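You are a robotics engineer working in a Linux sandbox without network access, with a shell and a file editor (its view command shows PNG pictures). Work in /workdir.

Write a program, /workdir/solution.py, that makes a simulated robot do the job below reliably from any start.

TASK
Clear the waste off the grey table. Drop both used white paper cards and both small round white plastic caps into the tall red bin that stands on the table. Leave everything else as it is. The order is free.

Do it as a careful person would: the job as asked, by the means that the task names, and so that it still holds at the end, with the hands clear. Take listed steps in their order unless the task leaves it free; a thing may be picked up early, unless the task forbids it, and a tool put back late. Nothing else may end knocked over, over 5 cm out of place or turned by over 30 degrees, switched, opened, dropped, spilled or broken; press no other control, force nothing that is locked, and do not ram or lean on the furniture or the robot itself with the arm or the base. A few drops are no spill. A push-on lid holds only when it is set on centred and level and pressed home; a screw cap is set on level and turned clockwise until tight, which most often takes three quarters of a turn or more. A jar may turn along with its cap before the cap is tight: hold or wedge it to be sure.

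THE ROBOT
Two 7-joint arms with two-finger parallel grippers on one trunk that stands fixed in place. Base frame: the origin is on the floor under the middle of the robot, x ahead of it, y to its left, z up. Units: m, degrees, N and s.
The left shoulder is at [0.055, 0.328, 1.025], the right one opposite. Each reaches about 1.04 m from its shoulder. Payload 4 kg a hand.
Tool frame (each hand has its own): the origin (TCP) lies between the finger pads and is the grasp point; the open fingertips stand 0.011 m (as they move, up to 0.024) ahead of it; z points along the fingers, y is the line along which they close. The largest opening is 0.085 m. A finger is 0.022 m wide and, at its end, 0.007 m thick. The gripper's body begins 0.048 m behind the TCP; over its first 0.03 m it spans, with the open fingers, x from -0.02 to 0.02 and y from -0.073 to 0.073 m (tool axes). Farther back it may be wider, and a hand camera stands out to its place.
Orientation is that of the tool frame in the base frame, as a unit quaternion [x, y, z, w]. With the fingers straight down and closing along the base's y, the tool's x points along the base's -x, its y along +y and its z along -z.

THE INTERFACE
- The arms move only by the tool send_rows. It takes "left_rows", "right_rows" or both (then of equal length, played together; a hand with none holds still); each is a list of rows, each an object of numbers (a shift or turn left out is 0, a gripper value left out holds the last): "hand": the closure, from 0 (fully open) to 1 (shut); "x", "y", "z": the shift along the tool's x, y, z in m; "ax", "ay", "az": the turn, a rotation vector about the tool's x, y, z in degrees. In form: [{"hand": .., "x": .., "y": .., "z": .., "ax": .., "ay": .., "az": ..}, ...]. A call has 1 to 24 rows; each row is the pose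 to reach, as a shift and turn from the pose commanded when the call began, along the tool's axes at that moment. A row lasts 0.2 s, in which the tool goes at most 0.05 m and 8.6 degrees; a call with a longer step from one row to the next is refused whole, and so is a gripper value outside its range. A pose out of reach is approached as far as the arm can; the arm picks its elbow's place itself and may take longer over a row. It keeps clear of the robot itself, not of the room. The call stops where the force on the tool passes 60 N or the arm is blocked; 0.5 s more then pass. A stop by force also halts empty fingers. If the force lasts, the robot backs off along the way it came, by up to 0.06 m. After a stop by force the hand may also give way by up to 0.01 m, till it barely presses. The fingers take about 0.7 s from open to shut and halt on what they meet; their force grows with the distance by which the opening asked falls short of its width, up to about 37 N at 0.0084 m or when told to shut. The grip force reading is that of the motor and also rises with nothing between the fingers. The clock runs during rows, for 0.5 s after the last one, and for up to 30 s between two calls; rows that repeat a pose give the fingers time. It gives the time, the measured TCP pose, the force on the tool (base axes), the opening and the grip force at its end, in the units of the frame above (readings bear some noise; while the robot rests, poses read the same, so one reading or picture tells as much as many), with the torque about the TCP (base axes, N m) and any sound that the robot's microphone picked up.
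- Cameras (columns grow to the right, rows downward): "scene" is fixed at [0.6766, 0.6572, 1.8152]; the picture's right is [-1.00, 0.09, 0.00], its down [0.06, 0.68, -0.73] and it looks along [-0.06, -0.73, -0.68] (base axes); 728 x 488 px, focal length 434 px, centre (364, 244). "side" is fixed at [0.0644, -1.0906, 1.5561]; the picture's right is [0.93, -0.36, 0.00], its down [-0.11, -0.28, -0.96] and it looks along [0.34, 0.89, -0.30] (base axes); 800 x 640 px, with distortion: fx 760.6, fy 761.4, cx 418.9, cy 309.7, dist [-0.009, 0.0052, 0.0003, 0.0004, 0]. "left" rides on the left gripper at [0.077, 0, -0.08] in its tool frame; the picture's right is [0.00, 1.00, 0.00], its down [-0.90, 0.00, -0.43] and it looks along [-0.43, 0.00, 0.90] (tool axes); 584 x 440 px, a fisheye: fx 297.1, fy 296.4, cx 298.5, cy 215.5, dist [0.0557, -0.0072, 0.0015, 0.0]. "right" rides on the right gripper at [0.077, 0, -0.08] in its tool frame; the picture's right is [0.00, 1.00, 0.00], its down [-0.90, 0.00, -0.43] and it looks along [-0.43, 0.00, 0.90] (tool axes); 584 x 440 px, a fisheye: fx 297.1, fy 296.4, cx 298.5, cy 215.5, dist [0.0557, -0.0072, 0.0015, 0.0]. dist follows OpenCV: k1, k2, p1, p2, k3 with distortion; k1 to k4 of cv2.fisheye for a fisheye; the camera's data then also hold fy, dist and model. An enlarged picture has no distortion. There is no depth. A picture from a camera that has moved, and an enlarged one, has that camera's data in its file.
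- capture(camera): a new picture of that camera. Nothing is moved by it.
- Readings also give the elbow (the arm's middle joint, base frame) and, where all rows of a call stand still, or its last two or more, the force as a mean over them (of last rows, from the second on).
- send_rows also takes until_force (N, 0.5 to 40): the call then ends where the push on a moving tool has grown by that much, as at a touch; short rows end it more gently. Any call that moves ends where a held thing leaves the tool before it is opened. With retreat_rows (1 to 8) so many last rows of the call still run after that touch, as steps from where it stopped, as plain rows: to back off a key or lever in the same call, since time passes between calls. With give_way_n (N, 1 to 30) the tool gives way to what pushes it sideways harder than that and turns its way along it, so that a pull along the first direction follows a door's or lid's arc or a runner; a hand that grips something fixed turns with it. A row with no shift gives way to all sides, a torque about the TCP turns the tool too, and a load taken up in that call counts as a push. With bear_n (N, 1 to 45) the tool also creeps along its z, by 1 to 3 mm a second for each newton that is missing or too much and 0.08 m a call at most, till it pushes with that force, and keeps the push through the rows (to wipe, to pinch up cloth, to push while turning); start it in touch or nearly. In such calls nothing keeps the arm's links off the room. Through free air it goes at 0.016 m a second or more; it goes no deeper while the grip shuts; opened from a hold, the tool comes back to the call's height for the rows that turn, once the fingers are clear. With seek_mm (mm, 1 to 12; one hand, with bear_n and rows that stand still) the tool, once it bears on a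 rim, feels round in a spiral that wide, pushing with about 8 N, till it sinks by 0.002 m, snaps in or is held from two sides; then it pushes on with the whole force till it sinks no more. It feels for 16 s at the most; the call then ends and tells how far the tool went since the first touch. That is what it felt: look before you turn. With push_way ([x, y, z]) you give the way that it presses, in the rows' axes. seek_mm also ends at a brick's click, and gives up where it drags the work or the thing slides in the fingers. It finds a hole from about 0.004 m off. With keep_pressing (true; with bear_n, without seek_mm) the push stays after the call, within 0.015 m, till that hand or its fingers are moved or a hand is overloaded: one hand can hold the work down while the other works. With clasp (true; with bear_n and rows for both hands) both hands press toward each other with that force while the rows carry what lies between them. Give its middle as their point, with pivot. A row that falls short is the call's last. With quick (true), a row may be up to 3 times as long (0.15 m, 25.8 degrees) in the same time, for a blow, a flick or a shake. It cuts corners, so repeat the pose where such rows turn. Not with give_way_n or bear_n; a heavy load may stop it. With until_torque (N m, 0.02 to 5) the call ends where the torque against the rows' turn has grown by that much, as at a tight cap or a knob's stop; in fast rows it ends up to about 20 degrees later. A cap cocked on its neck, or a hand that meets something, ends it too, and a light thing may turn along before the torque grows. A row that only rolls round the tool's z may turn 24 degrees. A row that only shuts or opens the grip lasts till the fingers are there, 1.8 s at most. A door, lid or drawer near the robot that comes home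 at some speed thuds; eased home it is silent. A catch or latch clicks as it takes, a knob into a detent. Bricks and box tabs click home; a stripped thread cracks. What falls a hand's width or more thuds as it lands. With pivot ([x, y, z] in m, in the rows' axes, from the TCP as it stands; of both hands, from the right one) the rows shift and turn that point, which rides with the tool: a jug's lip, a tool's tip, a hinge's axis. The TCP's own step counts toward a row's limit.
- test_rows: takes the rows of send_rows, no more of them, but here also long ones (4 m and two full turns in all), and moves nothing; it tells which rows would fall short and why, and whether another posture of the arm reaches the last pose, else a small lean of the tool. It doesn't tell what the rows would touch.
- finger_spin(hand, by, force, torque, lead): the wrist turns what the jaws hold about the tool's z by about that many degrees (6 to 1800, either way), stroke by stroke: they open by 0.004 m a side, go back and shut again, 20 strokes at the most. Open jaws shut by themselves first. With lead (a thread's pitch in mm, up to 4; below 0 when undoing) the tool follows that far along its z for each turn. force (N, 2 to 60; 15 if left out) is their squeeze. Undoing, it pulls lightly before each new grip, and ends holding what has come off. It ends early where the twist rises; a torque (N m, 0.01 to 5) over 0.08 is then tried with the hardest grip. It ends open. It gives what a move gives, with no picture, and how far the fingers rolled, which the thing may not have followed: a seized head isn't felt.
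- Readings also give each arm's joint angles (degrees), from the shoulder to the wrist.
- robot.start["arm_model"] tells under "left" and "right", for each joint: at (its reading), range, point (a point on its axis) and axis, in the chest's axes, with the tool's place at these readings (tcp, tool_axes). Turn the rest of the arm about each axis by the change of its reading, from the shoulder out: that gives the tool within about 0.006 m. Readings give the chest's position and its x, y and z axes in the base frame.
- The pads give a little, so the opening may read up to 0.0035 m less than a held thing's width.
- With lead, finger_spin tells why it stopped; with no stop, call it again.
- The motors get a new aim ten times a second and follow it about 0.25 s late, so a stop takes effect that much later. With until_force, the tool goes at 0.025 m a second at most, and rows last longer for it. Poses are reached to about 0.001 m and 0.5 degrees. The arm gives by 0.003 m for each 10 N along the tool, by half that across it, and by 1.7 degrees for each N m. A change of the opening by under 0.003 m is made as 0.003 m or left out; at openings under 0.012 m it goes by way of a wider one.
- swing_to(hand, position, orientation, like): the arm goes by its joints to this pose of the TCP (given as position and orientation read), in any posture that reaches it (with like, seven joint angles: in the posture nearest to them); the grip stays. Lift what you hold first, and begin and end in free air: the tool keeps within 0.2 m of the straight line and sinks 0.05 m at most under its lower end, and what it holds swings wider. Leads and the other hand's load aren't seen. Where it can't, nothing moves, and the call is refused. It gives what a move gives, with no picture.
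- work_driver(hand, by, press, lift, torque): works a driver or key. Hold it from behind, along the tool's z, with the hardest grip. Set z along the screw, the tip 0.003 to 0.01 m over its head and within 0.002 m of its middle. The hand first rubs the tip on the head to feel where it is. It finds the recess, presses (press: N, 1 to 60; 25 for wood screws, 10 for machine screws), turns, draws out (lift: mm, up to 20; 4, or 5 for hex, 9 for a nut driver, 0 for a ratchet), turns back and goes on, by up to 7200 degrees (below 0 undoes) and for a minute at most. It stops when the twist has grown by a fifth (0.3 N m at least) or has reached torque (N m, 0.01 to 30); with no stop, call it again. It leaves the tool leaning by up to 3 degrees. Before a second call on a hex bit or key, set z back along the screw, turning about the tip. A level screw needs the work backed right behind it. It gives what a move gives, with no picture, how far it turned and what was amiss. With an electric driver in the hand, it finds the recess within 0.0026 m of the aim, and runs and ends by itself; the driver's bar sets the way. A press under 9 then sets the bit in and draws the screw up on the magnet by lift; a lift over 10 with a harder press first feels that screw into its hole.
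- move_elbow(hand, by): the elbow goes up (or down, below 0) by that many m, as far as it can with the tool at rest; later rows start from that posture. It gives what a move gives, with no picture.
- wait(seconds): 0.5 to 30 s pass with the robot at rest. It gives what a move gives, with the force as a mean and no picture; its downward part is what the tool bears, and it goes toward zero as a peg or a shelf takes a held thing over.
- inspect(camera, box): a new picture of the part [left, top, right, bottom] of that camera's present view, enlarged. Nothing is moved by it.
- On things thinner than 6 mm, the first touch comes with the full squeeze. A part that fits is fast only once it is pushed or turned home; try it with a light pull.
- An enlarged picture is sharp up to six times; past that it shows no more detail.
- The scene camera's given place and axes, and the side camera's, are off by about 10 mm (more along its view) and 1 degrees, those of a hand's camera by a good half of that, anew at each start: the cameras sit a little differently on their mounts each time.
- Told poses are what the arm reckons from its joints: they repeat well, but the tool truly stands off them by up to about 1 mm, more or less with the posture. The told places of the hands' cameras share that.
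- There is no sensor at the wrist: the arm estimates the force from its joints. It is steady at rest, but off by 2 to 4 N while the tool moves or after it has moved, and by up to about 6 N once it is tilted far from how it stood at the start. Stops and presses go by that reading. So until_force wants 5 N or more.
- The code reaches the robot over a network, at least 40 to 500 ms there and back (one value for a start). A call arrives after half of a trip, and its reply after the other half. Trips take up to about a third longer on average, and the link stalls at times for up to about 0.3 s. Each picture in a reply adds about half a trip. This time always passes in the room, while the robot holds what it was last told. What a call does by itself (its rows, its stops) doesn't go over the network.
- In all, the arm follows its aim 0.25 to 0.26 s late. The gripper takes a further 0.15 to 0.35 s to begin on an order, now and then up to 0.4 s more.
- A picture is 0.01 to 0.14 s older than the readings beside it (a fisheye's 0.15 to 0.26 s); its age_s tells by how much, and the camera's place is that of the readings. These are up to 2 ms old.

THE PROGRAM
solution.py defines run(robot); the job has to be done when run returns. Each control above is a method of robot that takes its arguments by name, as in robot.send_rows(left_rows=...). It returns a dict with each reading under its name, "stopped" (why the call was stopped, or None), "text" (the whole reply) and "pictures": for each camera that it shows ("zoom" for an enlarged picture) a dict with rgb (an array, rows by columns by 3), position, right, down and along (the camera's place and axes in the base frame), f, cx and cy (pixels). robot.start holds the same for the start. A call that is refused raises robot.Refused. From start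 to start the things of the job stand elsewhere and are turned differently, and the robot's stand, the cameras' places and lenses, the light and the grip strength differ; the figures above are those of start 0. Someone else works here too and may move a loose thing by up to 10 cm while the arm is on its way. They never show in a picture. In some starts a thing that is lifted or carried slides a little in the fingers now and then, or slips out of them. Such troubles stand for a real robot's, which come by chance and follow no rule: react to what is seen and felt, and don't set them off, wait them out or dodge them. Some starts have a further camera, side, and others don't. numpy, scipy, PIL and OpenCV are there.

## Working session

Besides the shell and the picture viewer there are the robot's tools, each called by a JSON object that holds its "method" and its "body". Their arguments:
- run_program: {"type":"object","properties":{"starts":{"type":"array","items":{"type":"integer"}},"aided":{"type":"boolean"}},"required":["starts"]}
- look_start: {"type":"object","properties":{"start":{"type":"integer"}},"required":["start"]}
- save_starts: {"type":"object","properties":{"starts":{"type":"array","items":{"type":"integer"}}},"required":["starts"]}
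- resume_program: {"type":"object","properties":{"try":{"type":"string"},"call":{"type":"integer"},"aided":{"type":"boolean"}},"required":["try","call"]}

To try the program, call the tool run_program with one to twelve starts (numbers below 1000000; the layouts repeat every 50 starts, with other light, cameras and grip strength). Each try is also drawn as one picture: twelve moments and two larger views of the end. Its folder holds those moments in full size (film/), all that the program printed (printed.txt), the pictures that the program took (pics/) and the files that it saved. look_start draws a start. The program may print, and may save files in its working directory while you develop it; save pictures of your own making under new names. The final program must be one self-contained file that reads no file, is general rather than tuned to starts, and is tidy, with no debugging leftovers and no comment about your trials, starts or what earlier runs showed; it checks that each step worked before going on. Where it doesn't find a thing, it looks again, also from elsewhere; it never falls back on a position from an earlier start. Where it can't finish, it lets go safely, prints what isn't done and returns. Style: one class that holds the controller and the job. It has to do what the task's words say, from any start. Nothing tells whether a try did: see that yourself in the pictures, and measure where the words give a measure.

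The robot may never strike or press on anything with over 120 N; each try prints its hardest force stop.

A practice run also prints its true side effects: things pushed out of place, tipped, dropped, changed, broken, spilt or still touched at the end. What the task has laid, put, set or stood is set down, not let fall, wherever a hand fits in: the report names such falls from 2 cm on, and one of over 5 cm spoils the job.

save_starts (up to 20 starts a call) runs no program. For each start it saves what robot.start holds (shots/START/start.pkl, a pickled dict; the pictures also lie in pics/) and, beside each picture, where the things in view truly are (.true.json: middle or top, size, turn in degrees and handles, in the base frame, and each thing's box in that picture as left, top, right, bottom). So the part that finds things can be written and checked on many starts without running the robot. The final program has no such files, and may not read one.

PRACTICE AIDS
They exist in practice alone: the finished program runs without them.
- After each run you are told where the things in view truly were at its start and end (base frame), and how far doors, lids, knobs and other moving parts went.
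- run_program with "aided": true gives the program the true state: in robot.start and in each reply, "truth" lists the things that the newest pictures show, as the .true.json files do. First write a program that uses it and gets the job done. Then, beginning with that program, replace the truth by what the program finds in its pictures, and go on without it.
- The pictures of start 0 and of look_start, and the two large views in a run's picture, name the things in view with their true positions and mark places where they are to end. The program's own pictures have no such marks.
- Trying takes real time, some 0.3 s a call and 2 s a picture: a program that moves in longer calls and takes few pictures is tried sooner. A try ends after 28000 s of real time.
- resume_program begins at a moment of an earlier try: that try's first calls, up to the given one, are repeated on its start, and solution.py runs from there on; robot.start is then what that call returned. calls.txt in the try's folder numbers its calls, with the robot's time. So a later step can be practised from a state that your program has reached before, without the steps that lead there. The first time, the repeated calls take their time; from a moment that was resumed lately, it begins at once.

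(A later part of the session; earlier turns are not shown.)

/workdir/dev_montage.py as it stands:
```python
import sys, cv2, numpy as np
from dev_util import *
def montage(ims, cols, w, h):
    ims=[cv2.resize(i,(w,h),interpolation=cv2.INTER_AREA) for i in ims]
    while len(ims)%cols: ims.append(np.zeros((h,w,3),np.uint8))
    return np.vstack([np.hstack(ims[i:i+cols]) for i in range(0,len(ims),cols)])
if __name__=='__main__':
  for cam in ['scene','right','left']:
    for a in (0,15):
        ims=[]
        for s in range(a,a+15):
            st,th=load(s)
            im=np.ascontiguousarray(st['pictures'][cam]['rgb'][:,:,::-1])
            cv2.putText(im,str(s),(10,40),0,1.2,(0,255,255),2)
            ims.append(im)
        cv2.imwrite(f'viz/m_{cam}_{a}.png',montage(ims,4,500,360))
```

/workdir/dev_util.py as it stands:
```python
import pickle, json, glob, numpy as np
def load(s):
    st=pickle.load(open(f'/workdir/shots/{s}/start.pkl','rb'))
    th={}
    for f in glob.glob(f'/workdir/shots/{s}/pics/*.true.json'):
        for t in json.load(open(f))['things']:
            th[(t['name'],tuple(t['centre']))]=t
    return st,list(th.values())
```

View /workdir/viz/a.png

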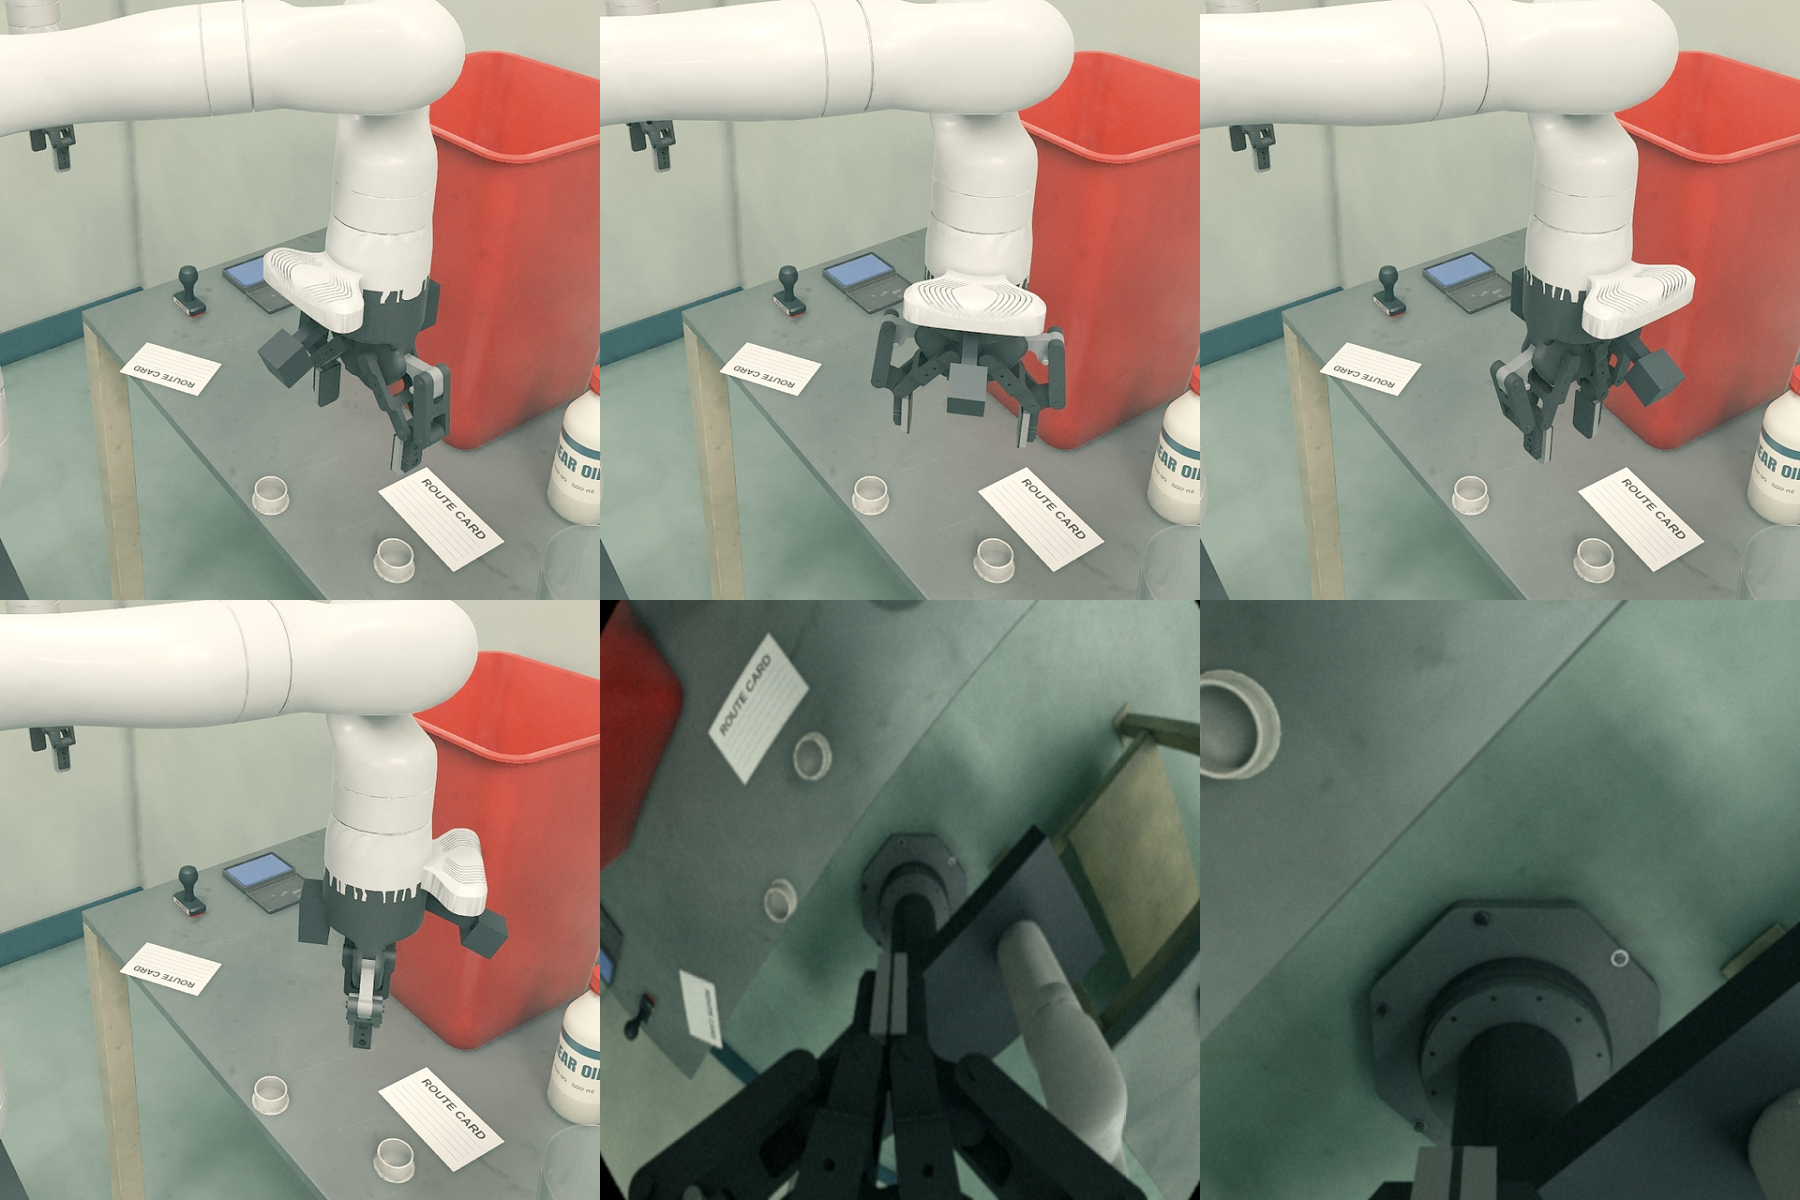

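```bash
cd /workdir; mkdir -p parts
cat > parts/a_geometry.py <<'E'
"""Clears two paper cards and two plastic caps off a table into the tall red bin on it.

The table is surveyed with the hand cameras and every move is planned against what was seen.
A cap is pinched from above.  A card is drawn part way over the table's edge and then taken by
its faces.  Each thing is looked at again before it is touched, and the table is surveyed until
nothing is left on it.
"""
import cv2
import numpy as np
from scipy import ndimage, optimize
from scipy.spatial.transform import Rotation

UP = np.array([0.0, 0.0, 1.0])

# Sizes of the things, in m.
CARD_HALF = np.array([0.0635, 0.038])
CAP_RADIUS, CAP_HEIGHT = 0.021, 0.02
BIN_HEIGHT, BIN_HALF_TOP, BIN_HALF_FOOT, BIN_CORNER = 0.42, 0.15, 0.11, 0.03
BOTTLE_RADIUS, BOTTLE_HEIGHT = 0.035, 0.191
JUG_RADIUS, JUG_FOOT, JUG_HEIGHT = 0.059, 0.046, 0.145

# The arm as balls: link, centre in the frame of the link's joint (arm stretched upward, y toward
# the robot's outer side), radius.
ARM_BALLS = [
    (0, 0, -0.005, 0.05, 0.05), (0, 0, -0.025, 0.128, 0.052),
    (1, 0, 0.025, 0.0, 0.052), (1, 0, 0.03, 0.06, 0.043), (1, 0, 0.022, 0.12, 0.045), (1, 0, 0.008, 0.18, 0.048),
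    (2, 0, 0.0, 0.02, 0.048), (2, 0, 0.012, 0.08, 0.046), (2, 0, 0.02, 0.14, 0.043), (2, 0, 0.02, 0.21, 0.052),
    (3, 0, -0.025, 0.0, 0.052), (3, 0, -0.03, 0.06, 0.041), (3, 0, -0.022, 0.12, 0.039), (3, 0, -0.008, 0.18, 0.04),
    (4, 0, 0.0, 0.02, 0.04), (4, 0, -0.018, 0.06, 0.04), (4, 0, -0.028, 0.106, 0.042),
    (5, 0, 0.028, 0.0, 0.042), (5, 0, 0.018, 0.045, 0.04), (5, 0, 0.0, 0.085, 0.04),
]
# The hand without its fingers, in the tool frame: centre, radius.
HAND_BALLS = [
    (0, 0, -0.185, 0.041), (0, 0, -0.148, 0.041), (0, 0, -0.112, 0.041), (0, 0, -0.085, 0.033),
    (-0.04, 0, -0.135, 0.021), (-0.04, 0, -0.11, 0.021), (0.058, 0, -0.105, 0.016), (0.083, 0, -0.092, 0.021),
    (0.062, -0.03, -0.147, 0.022), (0.062, 0, -0.147, 0.024), (0.062, 0.03, -0.147, 0.022),
]


def unit(v):
    v = np.asarray(v, float)
    return v / np.linalg.norm(v, axis=-1, keepdims=True)


def wrap(angle, period=2 * np.pi):
    return (angle + period / 2) % period - period / 2


def heading(angle):
    """Level unit vectors for angles about the vertical."""
    angle = np.asarray(angle, float)
    return np.stack([np.cos(angle), np.sin(angle), np.zeros_like(angle)], -1)


def turn_about(axis, angle):
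    """Rotation matrices about a coordinate axis (0, 1 or 2), for an array of angles."""
    angle = np.asarray(angle, float)
    i, j = (axis + 1) % 3, (axis + 2) % 3
    m = np.zeros(angle.shape + (3, 3))
    m[..., axis, axis] = 1
    m[..., i, i] = m[..., j, j] = np.cos(angle)
    m[..., j, i] = np.sin(angle)
    m[..., i, j] = -m[..., j, i]
    return m


def tool_frame(z, x):
    """Tool axes, as columns, with the fingers along z and the camera's side as near x as can be."""
    z, x = np.broadcast_arrays(unit(z), np.asarray(x, float))
    y = unit(np.cross(z, x))
    return np.stack([np.cross(y, z), y, z], -1)


def product(*lists):
    """All combinations of the lists' values, one flat array for each list."""
    return [g.ravel() for g in np.meshgrid(*lists, indexing="ij")]


def finger_reach(opening):
    """How far the fingertips stand ahead of the TCP."""
    return 0.024 - 0.013 * (opening / 0.085) ** 2.5


def finger_balls(opening):
    tip, half = finger_reach(opening), opening / 2
    knuckle = 0.045 + 0.012 * opening / 0.085
    balls = []
    for side in (-1, 1):
        for x in (-0.006, 0.006):
            balls += [(x, side * (half + 0.0035), tip - back, 0.0055) for back in (0.0055, 0.016)]
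        balls += [(0, side * (half + 0.007), tip - 0.03, 0.013), (0, side * (half + 0.014), tip - 0.048, 0.018),
                  (0, side * (half + 0.014 + knuckle) / 2, -0.052, 0.02), (0, side * knuckle, -0.078, 0.02)]
    return balls


def box_distance(points, low, high):
    d = np.maximum(np.asarray(low) - points, points - np.asarray(high))
    return np.linalg.norm(np.maximum(d, 0), axis=-1) + np.minimum(d.max(-1), 0)


def segment_distance(points, a, b):
    a, b = np.asarray(a, float), np.asarray(b, float)
    share = np.clip((points - a) @ (b - a) / max((b - a) @ (b - a), 1e-12), 0, 1)
    return np.linalg.norm(points - a - share[..., None] * (b - a), axis=-1)


def project(picture, points):
    """Pixels (column, row) of base-frame points, and whether they fall inside the picture."""
    d = np.asarray(points, float) - picture["position"]
    x, y, z = d @ picture["right"], d @ picture["down"], d @ picture["along"]
    k = picture.get("dist")
    if picture.get("model") == "fisheye":
        r = np.maximum(np.hypot(x, y), 1e-9)
        t = np.arctan2(r, z)
        t2 = t * t
        scale = t * (1 + t2 * (k[0] + t2 * (k[1] + t2 * (k[2] + t2 * k[3])))) / r
        x, y, ahead = x * scale, y * scale, t < 1.02
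    else:
        ahead = z > 0.02
        x, y = x / np.maximum(z, 0.02), y / np.maximum(z, 0.02)
        if k is not None:
            r2 = np.minimum(x * x + y * y, 2.0)
            scale = 1 + r2 * (k[0] + r2 * (k[1] + r2 * k[4]))
            x, y = (x * scale + 2 * k[2] * x * y + k[3] * (r2 + 2 * x * x),
                    y * scale + 2 * k[3] * x * y + k[2] * (r2 + 2 * y * y))
    u, v = picture["cx"] + picture["f"] * x, picture["cy"] + picture.get("fy", picture["f"]) * y
    rows, columns = picture["rgb"].shape[:2]
    return np.stack([u, v], -1), ahead & (u >= 1) & (u <= columns - 2) & (v >= 1) & (v <= rows - 2)


def rays(picture, pixels):
    """Unit directions in the base frame through pixels (column, row)."""
    pixels = np.asarray(pixels, float)
    x = (pixels[..., 0] - picture["cx"]) / picture["f"]
    y = (pixels[..., 1] - picture["cy"]) / picture.get("fy", picture["f"])
    k, z = picture.get("dist"), np.ones_like(x)
    if picture.get("model") == "fisheye":
        r = np.maximum(np.hypot(x, y), 1e-9)
        t = r
        for _ in range(6):
            t2 = t * t
            t = r / (1 + t2 * (k[0] + t2 * (k[1] + t2 * (k[2] + t2 * k[3]))))
        x, y, z = x * np.sin(t) / r, y * np.sin(t) / r, np.cos(t)
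    elif k is not None:
        r2 = x * x + y * y
        scale = 1 + r2 * (k[0] + r2 * (k[1] + r2 * k[4]))
        x, y = x / scale, y / scale
    return unit(x[..., None] * picture["right"] + y[..., None] * picture["down"] + z[..., None] * picture["along"])


def on_level(picture, pixels, height):
    """Where the rays through pixels meet the level plane at that height."""
    d = rays(picture, pixels)
    return picture["position"] + d * ((height - picture["position"][2]) / np.minimum(d[..., 2], -1e-3))[..., None]


def sample(image, pixels):
    """Bilinear samples of an image at an array of pixels (column, row)."""
    flat = np.asarray(pixels, np.float32).reshape(-1, 2)
    padded = np.pad(flat, ((0, -len(flat) % 512), (0, 0))).reshape(-1, 512, 2)
    values = cv2.remap(image, padded, None, cv2.INTER_LINEAR, borderMode=cv2.BORDER_REPLICATE)
    return values.reshape((-1,) + image.shape[2:])[:len(flat)].reshape(np.shape(pixels)[:-1] + image.shape[2:])

E
cat > parts/b_kinematics.py <<'E'

class TableClearer:
    """The controller and the job."""

    def __init__(self, robot):
        self.robot = robot
        self.reading = dict(robot.start)
        self.arms = {hand: self.arm_model(hand) for hand in ("left", "right")}

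    # ------------------------------------------------------------------ kinematics

    def arm_model(self, hand):
        """The arm's chain with all joints at zero, when it stands stretched upward."""
        told = self.robot.start["arm_model"][hand]
        points, axes = np.array(told["point"] + [told["tcp"]]), unit(told["axis"])
        tool = np.array(told["tool_axes"]).T
        for i, angle in enumerate(np.radians(told["at"])):
            back = Rotation.from_rotvec(-angle * axes[i]).as_matrix()
            points[i + 1:] = (points[i + 1:] - points[i]) @ back.T + points[i]
            axes[i + 1:], tool = axes[i + 1:] @ back.T, back @ tool
        points += self.robot.start["chest position"]
        balls = np.array(ARM_BALLS)
        balls[:, 2] *= np.sign(points[0, 1])
        return {"points": points, "steps": np.diff(points, axis=0), "signs": np.sign(axes.sum(1)),
                "tool": Rotation.from_matrix(tool).as_matrix(), "range": np.radians(told["range"]), "balls": balls}

    def chain(self, hand, q):
        """Axes and origins of the seven joints' frames and of the tool, for rows of joint angles."""
        arm = self.arms[hand]
        q = np.atleast_2d(q) * arm["signs"]
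        axes, origins = np.empty((len(q), 8, 3, 3)), np.empty((len(q), 8, 3))
        frame, origins[:, 0] = np.eye(3), arm["points"][0]
        for i in range(7):
            axes[:, i] = frame = frame @ turn_about(1 if i % 2 else 2, q[:, i])
            origins[:, i + 1] = origins[:, i] + frame @ arm["steps"][i]
        axes[:, 7] = frame @ arm["tool"]
        return axes, origins

    def converge(self, hand, q, position, frame, rounds=4):
        """The least change of the joint angles that brings the tool to the poses, and whether it got there."""
        arm, q = self.arms[hand], np.array(np.atleast_2d(q))
        for done in range(rounds + 1):
            axes, origins = self.chain(hand, q)
            twist = 0.5 * np.cross(axes[:, 7], frame, axis=-2).sum(-1)
            error = np.concatenate([position - origins[:, 7], twist], 1)
            if done == rounds:
                break
            spin = np.stack([axes[:, i, :, 1 if i % 2 else 2] for i in range(7)], 1) * arm["signs"][:, None]
            jacobian = np.concatenate([np.cross(spin, origins[:, 7:] - origins[:, :7]), spin], 2)
            normal = jacobian.transpose(0, 2, 1) @ jacobian + 1e-5 * np.eye(6)
            q += np.clip((jacobian @ np.linalg.solve(normal, error[..., None]))[..., 0], -0.3, 0.3)
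        return q, np.abs(error).max(1) < 1e-3

    def limit_room(self, hand, q):
        limits = self.arms[hand]["range"]
        return np.minimum(q - limits[:, 0], limits[:, 1] - q).min(-1)

    def postures(self, hand, positions, frames, swivels=16):
        """Joint angles that reach the poses, for elbow places all round, and the pose that each one reaches."""
        arm = self.arms[hand]
        positions, frames = np.broadcast_arrays(np.reshape(positions, (-1, 3, 1)), np.reshape(frames, (-1, 3, 3)))
        positions, heights = positions[..., 0], arm["points"][:, 2]
        upper, fore = heights[3] - heights[1], heights[5] - heights[3]
        span = positions - (heights[7] - heights[5]) * frames[:, :, 2] - [*arm["points"][0, :2], heights[1]]
        bend = ((span ** 2).sum(1) - upper ** 2 - fore ** 2) / (2 * upper * fore)
        index, swivel, shoulder_way, wrist_way = product(
            np.flatnonzero((bend > -0.8) & (bend < 0.95)), np.arange(swivels) * 2 * np.pi / swivels, (1, -1), (1, -1))
        span, elbow = span[index], np.arccos(bend[index])
        lean = np.arctan2(fore * np.sin(elbow), upper + fore * np.cos(elbow))
        upper_axes = (turn_about(2, np.arctan2(span[:, 1], span[:, 0]))
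                      @ turn_about(1, np.arctan2(np.hypot(span[:, 0], span[:, 1]), span[:, 2]))
                      @ turn_about(2, swivel) @ turn_about(1, -lean))
        wrist = (upper_axes @ turn_about(1, elbow)).transpose(0, 2, 1) @ frames[index] @ arm["tool"].T

        def three_angles(m, way):
            return [np.arctan2(way * m[:, 1, 2], way * m[:, 0, 2]), way * np.arccos(np.clip(m[:, 2, 2], -1, 1)),
                    np.arctan2(way * m[:, 2, 1], -way * m[:, 2, 0])]

        q = np.stack(three_angles(upper_axes, shoulder_way) + [elbow] + three_angles(wrist, wrist_way), 1)
        q *= arm["signs"]
        keep = self.limit_room(hand, q) > 0.04
        q, index = q[keep], index[keep]
        q, there = self.converge(hand, q, positions[index], frames[index], 3)
        keep = there & (self.limit_room(hand, q) > 0.07)
        return q[keep], index[keep]

    def balls(self, hand, q, opening):
        """Centres of the balls that stand for the arm, for rows of joint angles, and their radii and links."""
        axes, origins = self.chain(hand, q)
        on_tool = np.array(HAND_BALLS + finger_balls(opening))
        balls = np.vstack([self.arms[hand]["balls"], np.column_stack([np.full(len(on_tool), 7), on_tool])])
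        links = balls[:, 0].astype(int)
        centres = np.concatenate([origins[:, [i]] + balls[links == i, 1:4] @ axes[:, i].transpose(0, 2, 1)
                                  for i in np.unique(links)], 1)
        return centres, balls[:, 4], links

    def joints(self, hand):
        return np.radians(self.reading[hand + "_joint angles"])

    def pose(self, hand):
        return (np.array(self.reading[hand + "_position"]),
                Rotation.from_quat(self.reading[hand + "_orientation"]).as_matrix())
E
cat > dev_k1.py <<'E'
from dev_montage import *
import types,time
exec(open('parts/a_geometry.py').read()+open('parts/b_kinematics.py').read())
st,_=load(2)
T=TableClearer(types.SimpleNamespace(start=st))
for h in ['left','right']:
    a,o=T.chain(h,T.joints(h)); print(o[0,7],T.pose(h)[0],np.abs(a[0,7]-T.pose(h)[1]).max())
    t=time.time();q,i=T.postures(h,*T.pose(h),swivels=72);print(len(q),np.degrees(np.abs(q-T.joints(h)).max(1).min()),time.time()-t)
def draw(pic,T,op=0.085,sc=1):
    im=np.ascontiguousarray(cv2.convertScaleAbs(255*(pic['rgb'][:,:,::-1]/255.)**0.7))
    im=cv2.resize(im,None,fx=sc,fy=sc)
    for h in ['left','right']:
        c,r,l=T.balls(h,T.joints(h),T.reading[h+'_opening'])
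        px,ok=project(pic,c[0]);z=(c[0]-pic['position'])@pic['along']
        for p,rr,zz,ll in zip(px,r,z,l):
            if zz>0.1: cv2.circle(im,(int(p[0]*sc),int(p[1]*sc)),int(sc*rr*pic['f']/zz),[(255,0,0),(0,160,0),(0,0,255)][ll%3],1)
    def line(a,b):
        px,_=project(pic,np.linspace(a,b,20))
        cv2.polylines(im,[(px*sc).astype(np.int32)],False,(0,255,255),1)
    x0,x1,y,z=-0.1,0.14,0.45,0.74
    for zz in (z,z-0.06):
      for a,b in [((x0,-y),(x1,-y)),((x1,-y),(x1,y)),((x1,y),(x0,y)),((x0,y),(x0,-y))]: line((*a,zz),(*b,zz))
    line((-0.04,0,0.74),(-0.04,0,1.6))
    return im
if __name__=='__main__':
  o=pickle.load(open('runs/003_start2/out.pkl','rb'))
  ims=[]
  for k in (0,2):
    T.reading.update(o['r%d'%k]); ims.append(draw(o['z%d'%k]['pictures']['zoom'],T)[:,:640])
  for s,c in [(5,'side'),(9,'side'),(9,'scene'),(4,'side')]:
    st,_=load(s);T=TableClearer(types.SimpleNamespace(start=st));ims.append(draw(st['pictures'][c],T))
  cv2.imwrite('viz/a.png',montage(ims,3,660,600))
E
python3 dev_k1.py
```

```text
[0.37312628 0.3357466  1.12895642] [0.3731 0.3355 1.1292] 0.0014402870734671188
108 0.5737994594367587 0.0018126964569091797
[ 0.37384471 -0.33534974  1.12916991] [ 0.3737 -0.3351  1.1292] 0.0019398238245455703
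108 1.0781269450348065 0.0014379024505615234
```

View /workdir/viz/a.png

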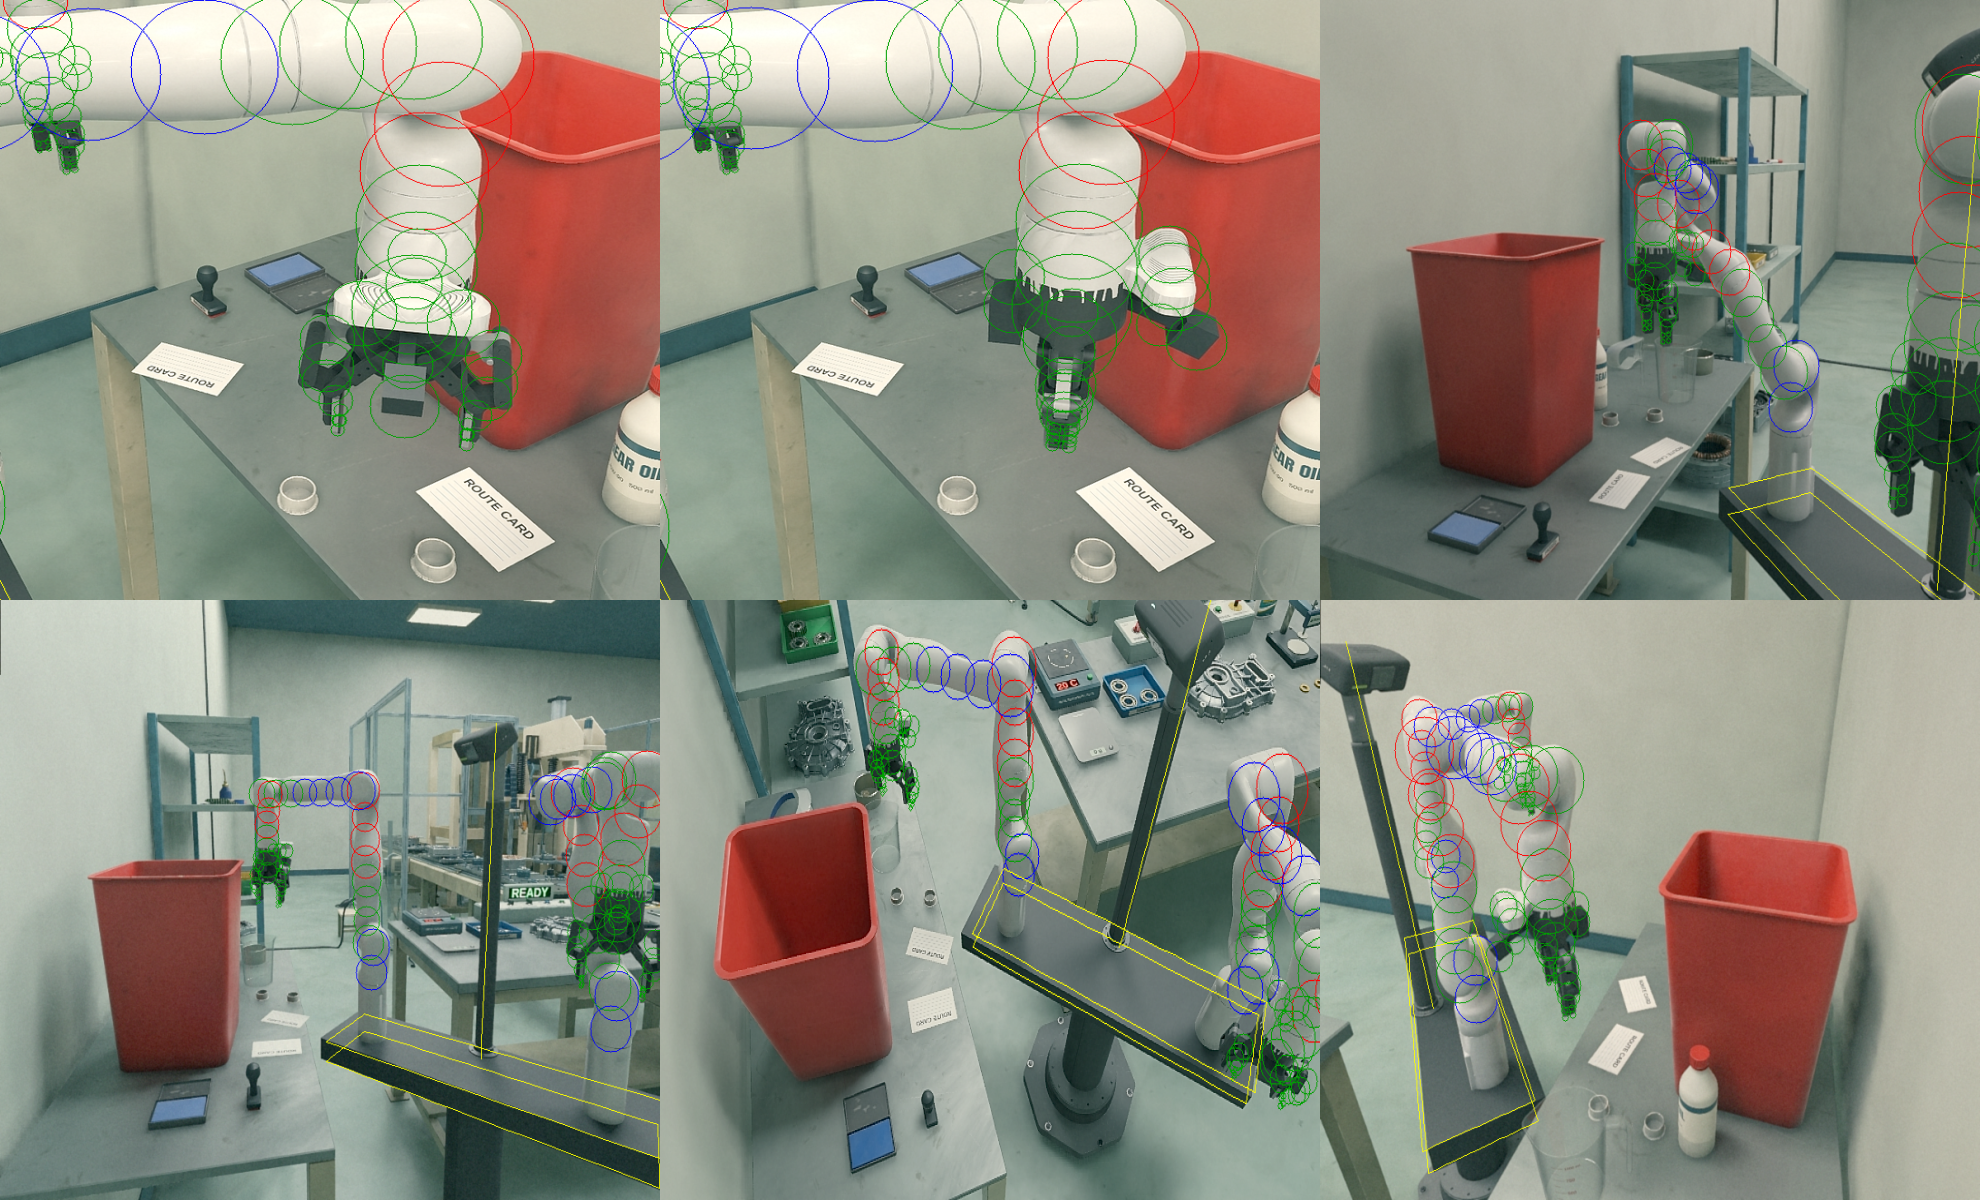

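```bash
cd /workdir; python3 - <<'E'
import re
s=open('parts/a_geometry.py').read()
s=s.replace("(4, 0, 0.0, 0.02, 0.04), (4, 0, -0.018, 0.06, 0.04), (4, 0, -0.028, 0.106, 0.042),\n    (5, 0, 0.028, 0.0, 0.042), (5, 0, 0.018, 0.045, 0.04), (5, 0, 0.0, 0.085, 0.04),",
"(4, 0, 0.0, 0.02, 0.04), (4, 0, 0.018, 0.06, 0.04), (4, 0, 0.028, 0.106, 0.042),\n    (5, 0, -0.028, 0.0, 0.042), (5, 0, -0.018, 0.045, 0.04), (5, 0, 0.0, 0.085, 0.04),")
s=s.replace("(-0.04, 0, -0.135, 0.021), (-0.04, 0, -0.11, 0.021)","(-0.04, 0, -0.135, 0.021), (-0.04, 0, -0.105, 0.021)")
open('parts/a_geometry.py','w').write(s)
E
cat > dev_o.py <<'E'
from dev_montage import *
exec(open('parts/a_geometry.py').read())
def ortho(pic,x0,x1,y0,y1,res,z=0.84):
    xs=np.arange(x1,x0,-res);ys=np.arange(y1,y0,-res)
    P=np.stack(np.broadcast_arrays(xs[:,None],ys[None,:],z),-1)
    px,ok=project(pic,P)
    im=sample(pic['rgb'],px)*ok[...,None]
    im=np.ascontiguousarray(im[:,:,::-1]).astype(np.uint8)
    for x in np.arange(np.ceil(x0*10)/10,x1,0.1):
        r=int((x1-x)/res);im[r,::6]=(0,255,255);cv2.putText(im,'%.1f'%x,(2,r),0,0.4,(0,255,255))
    for y in np.arange(np.ceil(y0*10)/10,y1,0.1):
        c=int((y1-y)/res);im[::6,c]=(0,255,255);cv2.putText(im,'%.1f'%y,(c,12),0,0.35,(0,255,255))
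    return im
if __name__=='__main__':
    ims=[]
    for s,c in [(0,'right'),(0,'left'),(19,'side'),(9,'scene'),(9,'right'),(5,'right')]:
        st,_=load(s); ims.append(ortho(st['pictures'][c],-0.2,1.15,-1.3,0.6,0.003))
    cv2.imwrite('viz/a.png',montage(ims,3,ims[0].shape[1],ims[0].shape[0]))
E
python3 dev_o.py; python3 -c "
from dev_util import *
for s in range(30):
    st,th=load(s); print(s,[(t['name'][:6],t['centre'][:2]) for t in th if t['name'] in('bottle cap','measuring jug','rubber stamp')])
"
```

```text
0 [('rubber', [0.479, 0.32]), ('measur', [0.55, -0.38]), ('bottle', [0.72, -0.25])]
1 [('measur', [0.6, -0.38]), ('rubber', [0.561, 0.32]), ('bottle', [0.77, -0.25])]
2 [('measur', [0.55, -0.48]), ('rubber', [0.55, 0.258]), ('bottle', [0.72, -0.35])]
3 [('measur', [0.6, -0.43]), ('rubber', [0.56, 0.27]), ('bottle', [0.77, -0.3])]
4 [('measur', [0.156, -0.764]), ('bottle', [0.368, -0.792])]
5 [('rubber', [0.622, -0.24])]
6 [('measur', [0.6, -0.43]), ('rubber', [0.569, 0.27]), ('bottle', [0.77, -0.3])]
7 [('measur', [0.6, -0.43]), ('rubber', [0.6, 0.361]), ('bottle', [0.77, -0.3])]
8 [('rubber', [0.696, -0.223])]
9 [('measur', [0.156, -0.764]), ('bottle', [0.368, -0.792])]
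10 [('measur', [0.6, -0.38]), ('rubber', [0.6, 0.396]), ('bottle', [0.77, -0.25])]
11 [('measur', [0.156, -0.764]), ('bottle', [0.368, -0.792])]
12 [('bottle', [0.332, -0.827]), ('measur', [0.12, -0.799])]
13 [('measur', [0.156, -0.764]), ('bottle', [0.368, -0.792])]
14 [('rubber', [0.52, 0.27]), ('measur', [0.6, -0.43]), ('bottle', [0.77, -0.3])]
15 [('measur', [0.6, -0.43]), ('rubber', [0.6, 0.236]), ('bottle', [0.77, -0.3])]
16 [('measur', [0.55, -0.38]), ('rubber', [0.602, 0.32]), ('bottle', [0.72, -0.25])]
17 [('measur', [0.6, -0.38]), ('rubber', [0.6, 0.274]), ('bottle', [0.77, -0.25])]
18 [('measur', [0.6, -0.43]), ('rubber', [0.639, 0.27]), ('bottle', [0.77, -0.3])]
19 [('rubber', [0.466, 0.32]), ('measur', [0.55, -0.38]), ('bottle', [0.72, -0.25])]
20 [('measur', [0.156, -0.764]), ('bottle', [0.368, -0.792])]
21 [('bottle', [0.332, -0.827]), ('measur', [0.12, -0.799])]
22 [('measur', [0.156, -0.764]), ('bottle', [0.368, -0.792])]
23 [('measur', [0.6, -0.43]), ('rubber', [0.6, 0.368]), ('bottle', [0.77, -0.3])]
24 [('measur', [0.55, -0.48]), ('rubber', [0.55, 0.29]), ('bottle', [0.72, -0.35])]
25 [('measur', [0.6, -0.43]), ('rubber', [0.6, 0.326]), ('bottle', [0.77, -0.3])]
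26 [('measur', [0.55, -0.38]), ('rubber', [0.55, 0.375]), ('bottle', [0.72, -0.25])]
27 [('measur', [0.6, -0.43]), ('rubber', [0.646, 0.27]), ('bottle', [0.77, -0.3])]
28 [('measur', [0.6, -0.43]), ('rubber', [0.627, 0.27]), ('bottle', [0.77, -0.3])]
29 [('measur', [0.6, -0.43]), ('rubber', [0.6, 0.365]), ('bottle', [0.77, -0.3])]
```

View /workdir/viz/a.png

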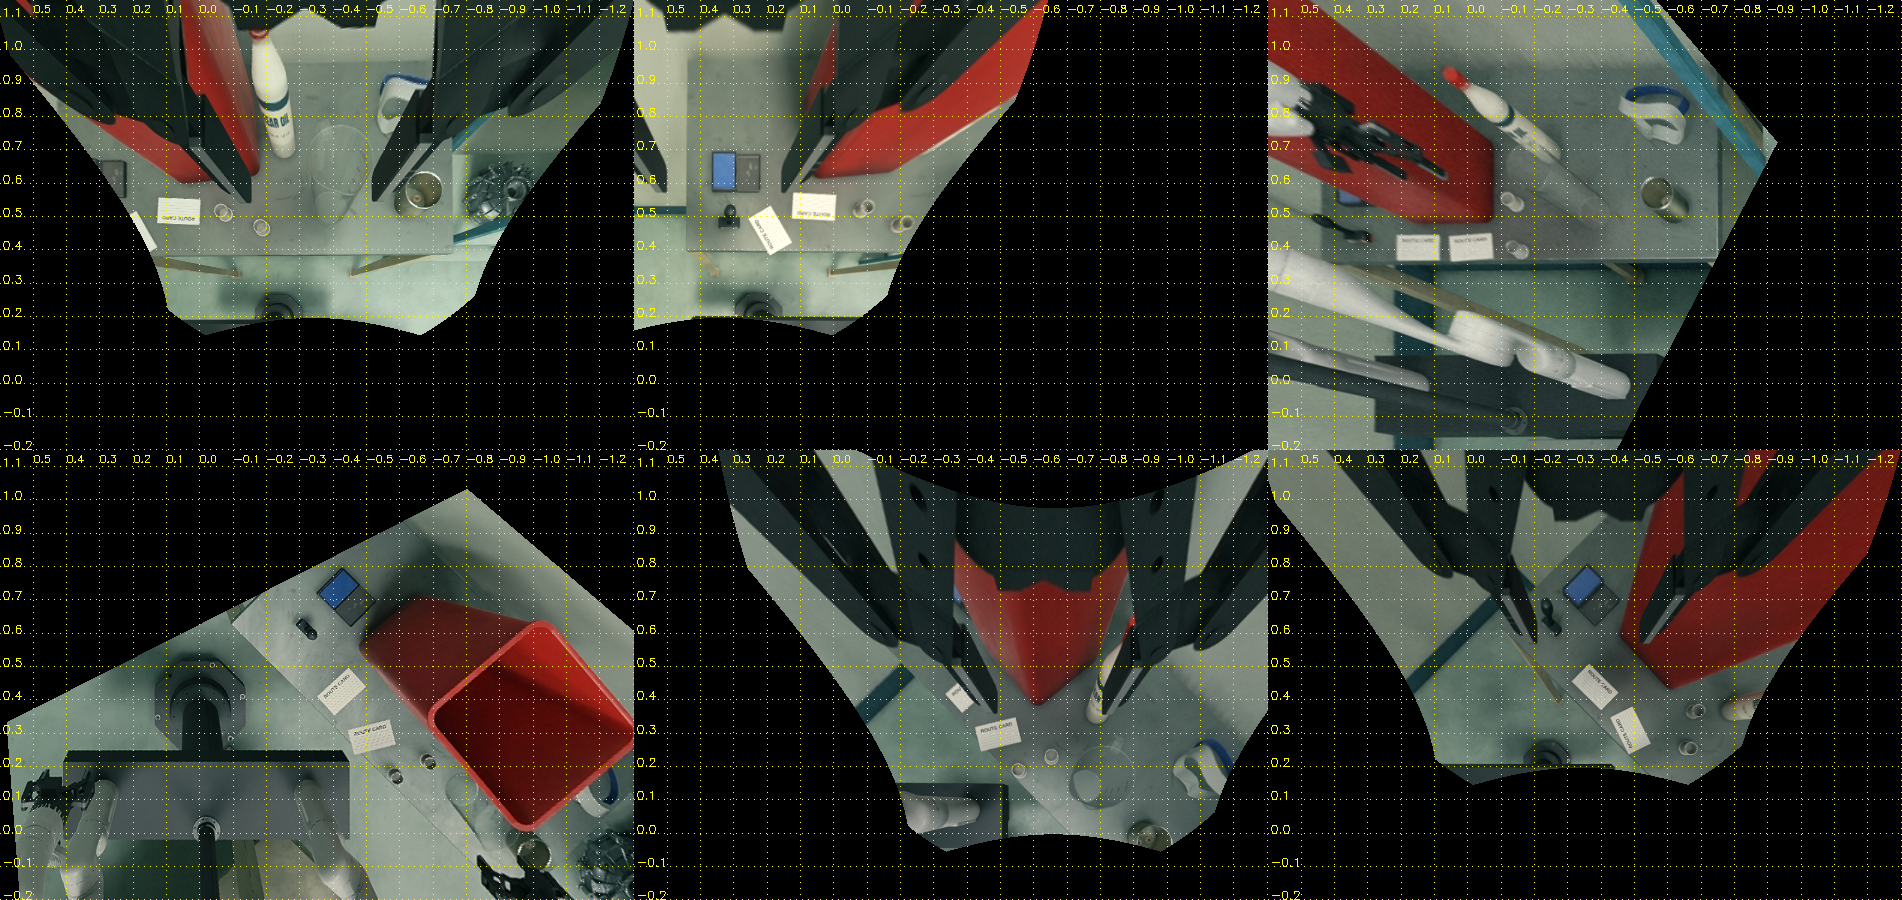

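```bash
cd /workdir; cat > parts/c_planning.py <<'E'

    # ------------------------------------------------------------------ clearance

    def on_table(self, points):
        """Points in the table's frame: inward from its front edge, leftward along it, up from its top."""
        return (points - self.table["origin"]) @ self.table["axes"]

    def from_table(self, points):
        return np.asarray(points, float) @ self.table["axes"].T + self.table["origin"]

    def bin_distance(self, points):
        """Distance to the bin, which counts as solid except for the upper part of its hollow."""
        p = (points - self.bin["foot"]) @ turn_about(2, self.bin["yaw"])
        z = p[..., 2]
        half = BIN_HALF_FOOT + (BIN_HALF_TOP - BIN_HALF_FOOT) * np.clip(z / BIN_HEIGHT, 0, 1)
        a, b = np.abs(p[..., 0]) - half + BIN_CORNER, np.abs(p[..., 1]) - half + BIN_CORNER
        side = np.hypot(np.maximum(a, 0), np.maximum(b, 0)) + np.minimum(np.maximum(a, b), 0) - BIN_CORNER
        wall = np.hypot(np.maximum(np.maximum(side, -side - 0.015), 0), np.maximum(z - BIN_HEIGHT, 0))
        return np.where(side < 0, np.minimum(wall, np.maximum(z - 0.6 * BIN_HEIGHT, 0)), wall)

    def table_distance(self, points):
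        p = self.on_table(points)
        right, left = self.table["ends"]
        slab = box_distance(p, (0, right, -0.03), (self.table["depth"], left, 0))
        legs = np.maximum(np.hypot(p[..., 0] - 0.05, np.minimum(p[..., 1] - right, left - p[..., 1]) - 0.05) - 0.04,
                          p[..., 2] + 0.03)
        return np.minimum(slab, legs)

    def thing_distance(self, points):
        """Distance to the bin, to what else stands on the table, and to the room behind and beside it."""
        p = self.on_table(points)
        right, left = self.table["ends"]
        gap = np.minimum(self.table["depth"] - p[..., 0], self.bin_distance(points))
        gap = np.minimum(gap, np.hypot(np.maximum(p[..., 1] - right, 0), np.maximum(-p[..., 0] - 0.05, 0)))
        gap = np.minimum(gap, left + 0.3 - p[..., 1])
        for centre, foot_radius, top_radius, height in self.cones:
            radius = foot_radius + (top_radius - foot_radius) * np.clip(p[..., 2] / height, 0, 1)
            side = np.hypot(points[..., 0] - centre[0], points[..., 1] - centre[1]) - radius
            gap = np.minimum(gap, np.hypot(np.maximum(side, 0), np.maximum(p[..., 2] - height, 0)))
        return gap

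    def robot_clearance(self, hand, centres, radii, links):
        """Least gap between the arm and the robot's stand, its other arm and its own upper part."""
        far, outer = links >= 2, links >= 4
        c, r = centres[:, far], radii[far]
        gap = np.minimum(box_distance(c, (-0.11, -0.48, 0.0), (0.165, 0.48, 0.74)), c[..., 0] + 0.3)
        gap = np.minimum(gap, segment_distance(c, (-0.035, 0, 0.74), (-0.035, 0, 1.6)) - 0.03)
        gap = np.minimum(gap, box_distance(c, (-0.08, -0.1, 1.52), (0.09, 0.1, 1.68)))
        for arm in self.arms.values():
            gap = np.minimum(gap, segment_distance(c, [*arm["points"][0, :2], 0.74], arm["points"][0]) - 0.05)
        gap = (gap - r).min(1)

        def pairs(a, ra, b, rb):
            squares = (a ** 2).sum(-1)[..., None] + (b ** 2).sum(-1)[:, None] - 2 * a @ b.transpose(0, 2, 1)
            return (np.sqrt(np.maximum(squares, 0)) - ra[:, None] - rb).min((1, 2))

        other = "left" if hand == "right" else "right"
        others, other_radii, _ = self.balls(other, self.joints(other), self.reading[other + "_opening"])
        big, other_big = radii > 0.017, other_radii > 0.017
        near = pairs(centres[:, far & big], radii[far & big], others[:, other_big], other_radii[other_big])
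        own = pairs(centres[:, outer & big], radii[outer & big], centres[:, links <= 2], radii[links <= 2])
        return np.minimum(gap, np.minimum(near - 0.025, own))

    def clearances(self, hand, q, opening):
        """For rows of joint angles, the least gaps: hand to table, fingers to table, to things, to the robot."""
        q, out = np.atleast_2d(q), []
        for part in np.array_split(q, len(q) // 1000 + 1):
            centres, radii, links = self.balls(hand, part, opening)
            far, fingers = links >= 2, radii < 0.015
            table = self.table_distance(centres) - radii
            out.append(np.stack([table[:, far & ~fingers].min(1), table[:, fingers].min(1),
                                 (self.thing_distance(centres[:, far]) - radii[far]).min(1),
                                 self.robot_clearance(hand, centres, radii, links)], 1))
        return np.concatenate(out)
E
cat > dev_f.py <<'E'
from dev_montage import *
import types,time
exec(open('parts/a_geometry.py').read()+open('parts/b_kinematics.py').read()+open('parts/c_planning.py').read())
def world(s):
    st,th=load(s);T=TableClearer(types.SimpleNamespace(start=st))
    g=lambda n:[t for t in th if t['name']==n]
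    b=g('bottle cap')[0];yaw=np.radians(b['yaw']+90);A=turn_about(2,yaw);bc=np.array(b['centre'])@A
    T.table={'axes':A,'origin':A@np.array([bc[0]-0.34,0,0.84]),'ends':(bc[1]-0.51,bc[1]+0.69),'depth':0.6}
    bn=g('scrap bin')[0];T.bin={'foot':np.array(bn['centre'][:2]+[0.84]),'yaw':np.radians(bn['yaw'])}
    T.cones=[(b['centre'],0.035,0.035,0.19)]
    return T,th
if __name__=='__main__':
  for s in (0,1,4):
    T,th=world(s)
    print('start',s,[T.on_table(np.array(t['centre']))[:2].round(2) for t in th if t['name']=='route card'])
    for hand in ('right','left'):
      other='left' if hand=='right' else 'right'
      keep=T.reading[other+'_joint angles']
      T.reading[other+'_joint angles']=[-100 if other=='right' else -100,20,0,60,0,90,0]
      for pitch in (0,10,20):
        print(hand,'pitch',pitch)
        row=[]
        for v in np.arange(-0.4,0.41,0.1):
            phi,side=product(np.radians(np.arange(-85,86,10)),(1,-1))
            z=(heading(phi)*np.cos(np.radians(pitch))-UP*np.sin(np.radians(pitch)))@T.table['axes'].T
            F=tool_frame(z,np.cross(UP,z)*side[:,None])
            P=T.from_table([-0.022,v,0.001])-0.01*z
            q,i=T.postures(hand,P,F,36)
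            c=T.clearances(hand,q,0.035) if len(q) else np.zeros((0,4))
            ok=(c[:,0]>0.008)&(c[:,2]>0.02)&(c[:,3]>0.02)&(T.limit_room(hand,q)>0.12)
            ph=sorted(set(np.degrees(phi[i[ok]]).round().astype(int).tolist()))
            row.append('%.1f:%s'%(v,'%d..%d(%d)'%(ph[0],ph[-1],len(ph)) if ph else '-'))
        print('   ',' '.join(row))
      T.reading[other+'_joint angles']=keep
E
time python3 dev_f.py
```

```text
start 0 [array([0.08, 0.2 ]), array([0.15, 0.07])]
right pitch 0
    -0.4:-65..65(7) -0.3:-65..65(7) -0.2:-65..65(7) -0.1:-65..-25(5) -0.0:-65..15(7) 0.1:-15..65(5) 0.2:5..65(7) 0.3:25..65(5) 0.4:35..65(4)
right pitch 10
    -0.4:-65..65(5) -0.3:-65..65(5) -0.2:-65..-25(5) -0.1:-65..-5(7) -0.0:-65..15(6) 0.1:-15..35(6) 0.2:5..65(7) 0.3:25..65(5) 0.4:45..65(3)
right pitch 20
    -0.4:-75..75(6) -0.3:-75..75(5) -0.2:-75..75(6) -0.1:-75..-15(7) -0.0:-75..-15(7) 0.1:-15..25(5) 0.2:5..75(8) 0.3:25..75(6) 0.4:45..75(4)
left pitch 0
    -0.4:-65..-35(4) -0.3:-65..-25(5) -0.2:-65..-5(7) -0.1:-65..15(5) -0.0:-15..65(7) 0.1:25..65(5) 0.2:-65..65(7) 0.3:-65..65(7) 0.4:-55..65(6)
left pitch 10
    -0.4:-65..-45(3) -0.3:-65..-25(5) -0.2:-65..-5(7) -0.1:-35..15(6) -0.0:-15..65(6) 0.1:5..65(7) 0.2:25..65(5) 0.3:-65..65(5) 0.4:-55..65(4)
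left pitch 20
    -0.4:-75..-45(4) -0.3:-75..-25(6) -0.2:-75..-5(8) -0.1:-25..15(5) -0.0:15..75(7) 0.1:15..75(7) 0.2:-75..75(6) 0.3:-75..75(5) 0.4:-55..75(4)
start 1 [array([0.07, 0.16]), array([ 0.1 , -0.01])]
right pitch 0
    -0.4:-65..65(7) -0.3:-65..65(7) -0.2:-65..65(8) -0.1:-65..65(9) -0.0:-65..65(11) 0.1:-15..65(9) 0.2:5..65(7) 0.3:25..65(5) 0.4:35..65(4)
right pitch 10
    -0.4:-65..65(6) -0.3:-65..65(5) -0.2:-65..65(6) -0.1:-65..-5(7) -0.0:-65..15(9) 0.1:-15..65(8) 0.2:5..65(7) 0.3:25..65(5) 0.4:35..65(4)
right pitch 20
    -0.4:-75..75(7) -0.3:-75..75(7) -0.2:-75..75(8) -0.1:-75..75(8) -0.0:-75..75(10) 0.1:-55..75(9) 0.2:5..75(8) 0.3:25..75(6) 0.4:35..75(5)
left pitch 0
    -0.4:-65..-35(4) -0.3:-65..-25(5) -0.2:-65..-5(7) -0.1:-65..15(9) -0.0:-65..65(11) 0.1:-65..65(9) 0.2:-65..65(8) 0.3:-65..65(7) 0.4:-55..65(6)
left pitch 10
    -0.4:-65..-35(4) -0.3:-65..-25(5) -0.2:-65..-5(7) -0.1:-65..15(8) -0.0:-15..65(9) 0.1:5..65(7) 0.2:-65..65(6) 0.3:-65..65(5) 0.4:-55..65(5)
left pitch 20
    -0.4:-75..-35(5) -0.3:-75..-25(6) -0.2:-75..-5(8) -0.1:-75..55(9) -0.0:-75..75(10) 0.1:-75..75(8) 0.2:-75..75(7) 0.3:-75..75(7) 0.4:-55..75(4)
start 4 [array([0.1 , 0.05]), array([ 0.12, -0.14])]
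right pitch 0
    -0.4:-5..-5(1) -0.3:25..65(5) -0.2:45..65(2) -0.1:-65..-15(6) -0.0:-65..5(8) 0.1:-65..15(9) 0.2:-45..35(9) 0.3:-25..65(10) 0.4:-15..65(9)
right pitch 10
    -0.4:- -0.3:25..65(5) -0.2:65..65(1) -0.1:-65..-25(5) -0.0:-65..-5(7) 0.1:-65..5(8) 0.2:-55..25(9) 0.3:-35..45(9) 0.4:-15..65(9)
right pitch 20
    -0.4:15..75(2) -0.3:35..75(5) -0.2:-75..75(4) -0.1:-75..-35(5) -0.0:-75..-15(7) 0.1:-75..5(9) 0.2:-55..25(9) 0.3:-35..45(9) 0.4:-15..75(10)
left pitch 0
    -0.4:-25..-15(2) -0.3:- -0.2:- -0.1:-65..-15(6) -0.0:-65..15(9) 0.1:-65..25(10) 0.2:-65..65(14) 0.3:-75..65(15) 0.4:-35..65(11)
left pitch 10
    -0.4:-15..-15(1) -0.3:- -0.2:- -0.1:-65..-15(6) -0.0:-65..15(9) 0.1:-65..25(10) 0.2:-65..45(12) 0.3:-75..65(15) 0.4:-35..65(11)
left pitch 20
    -0.4:- -0.3:- -0.2:-75..-55(3) -0.1:-75..-25(6) -0.0:-75..15(10) 0.1:-75..25(11) 0.2:-75..45(13) 0.3:-75..75(16) 0.4:-45..75(13)
real	0m11.326s
user	0m10.746s
sys	0m0.744s
```

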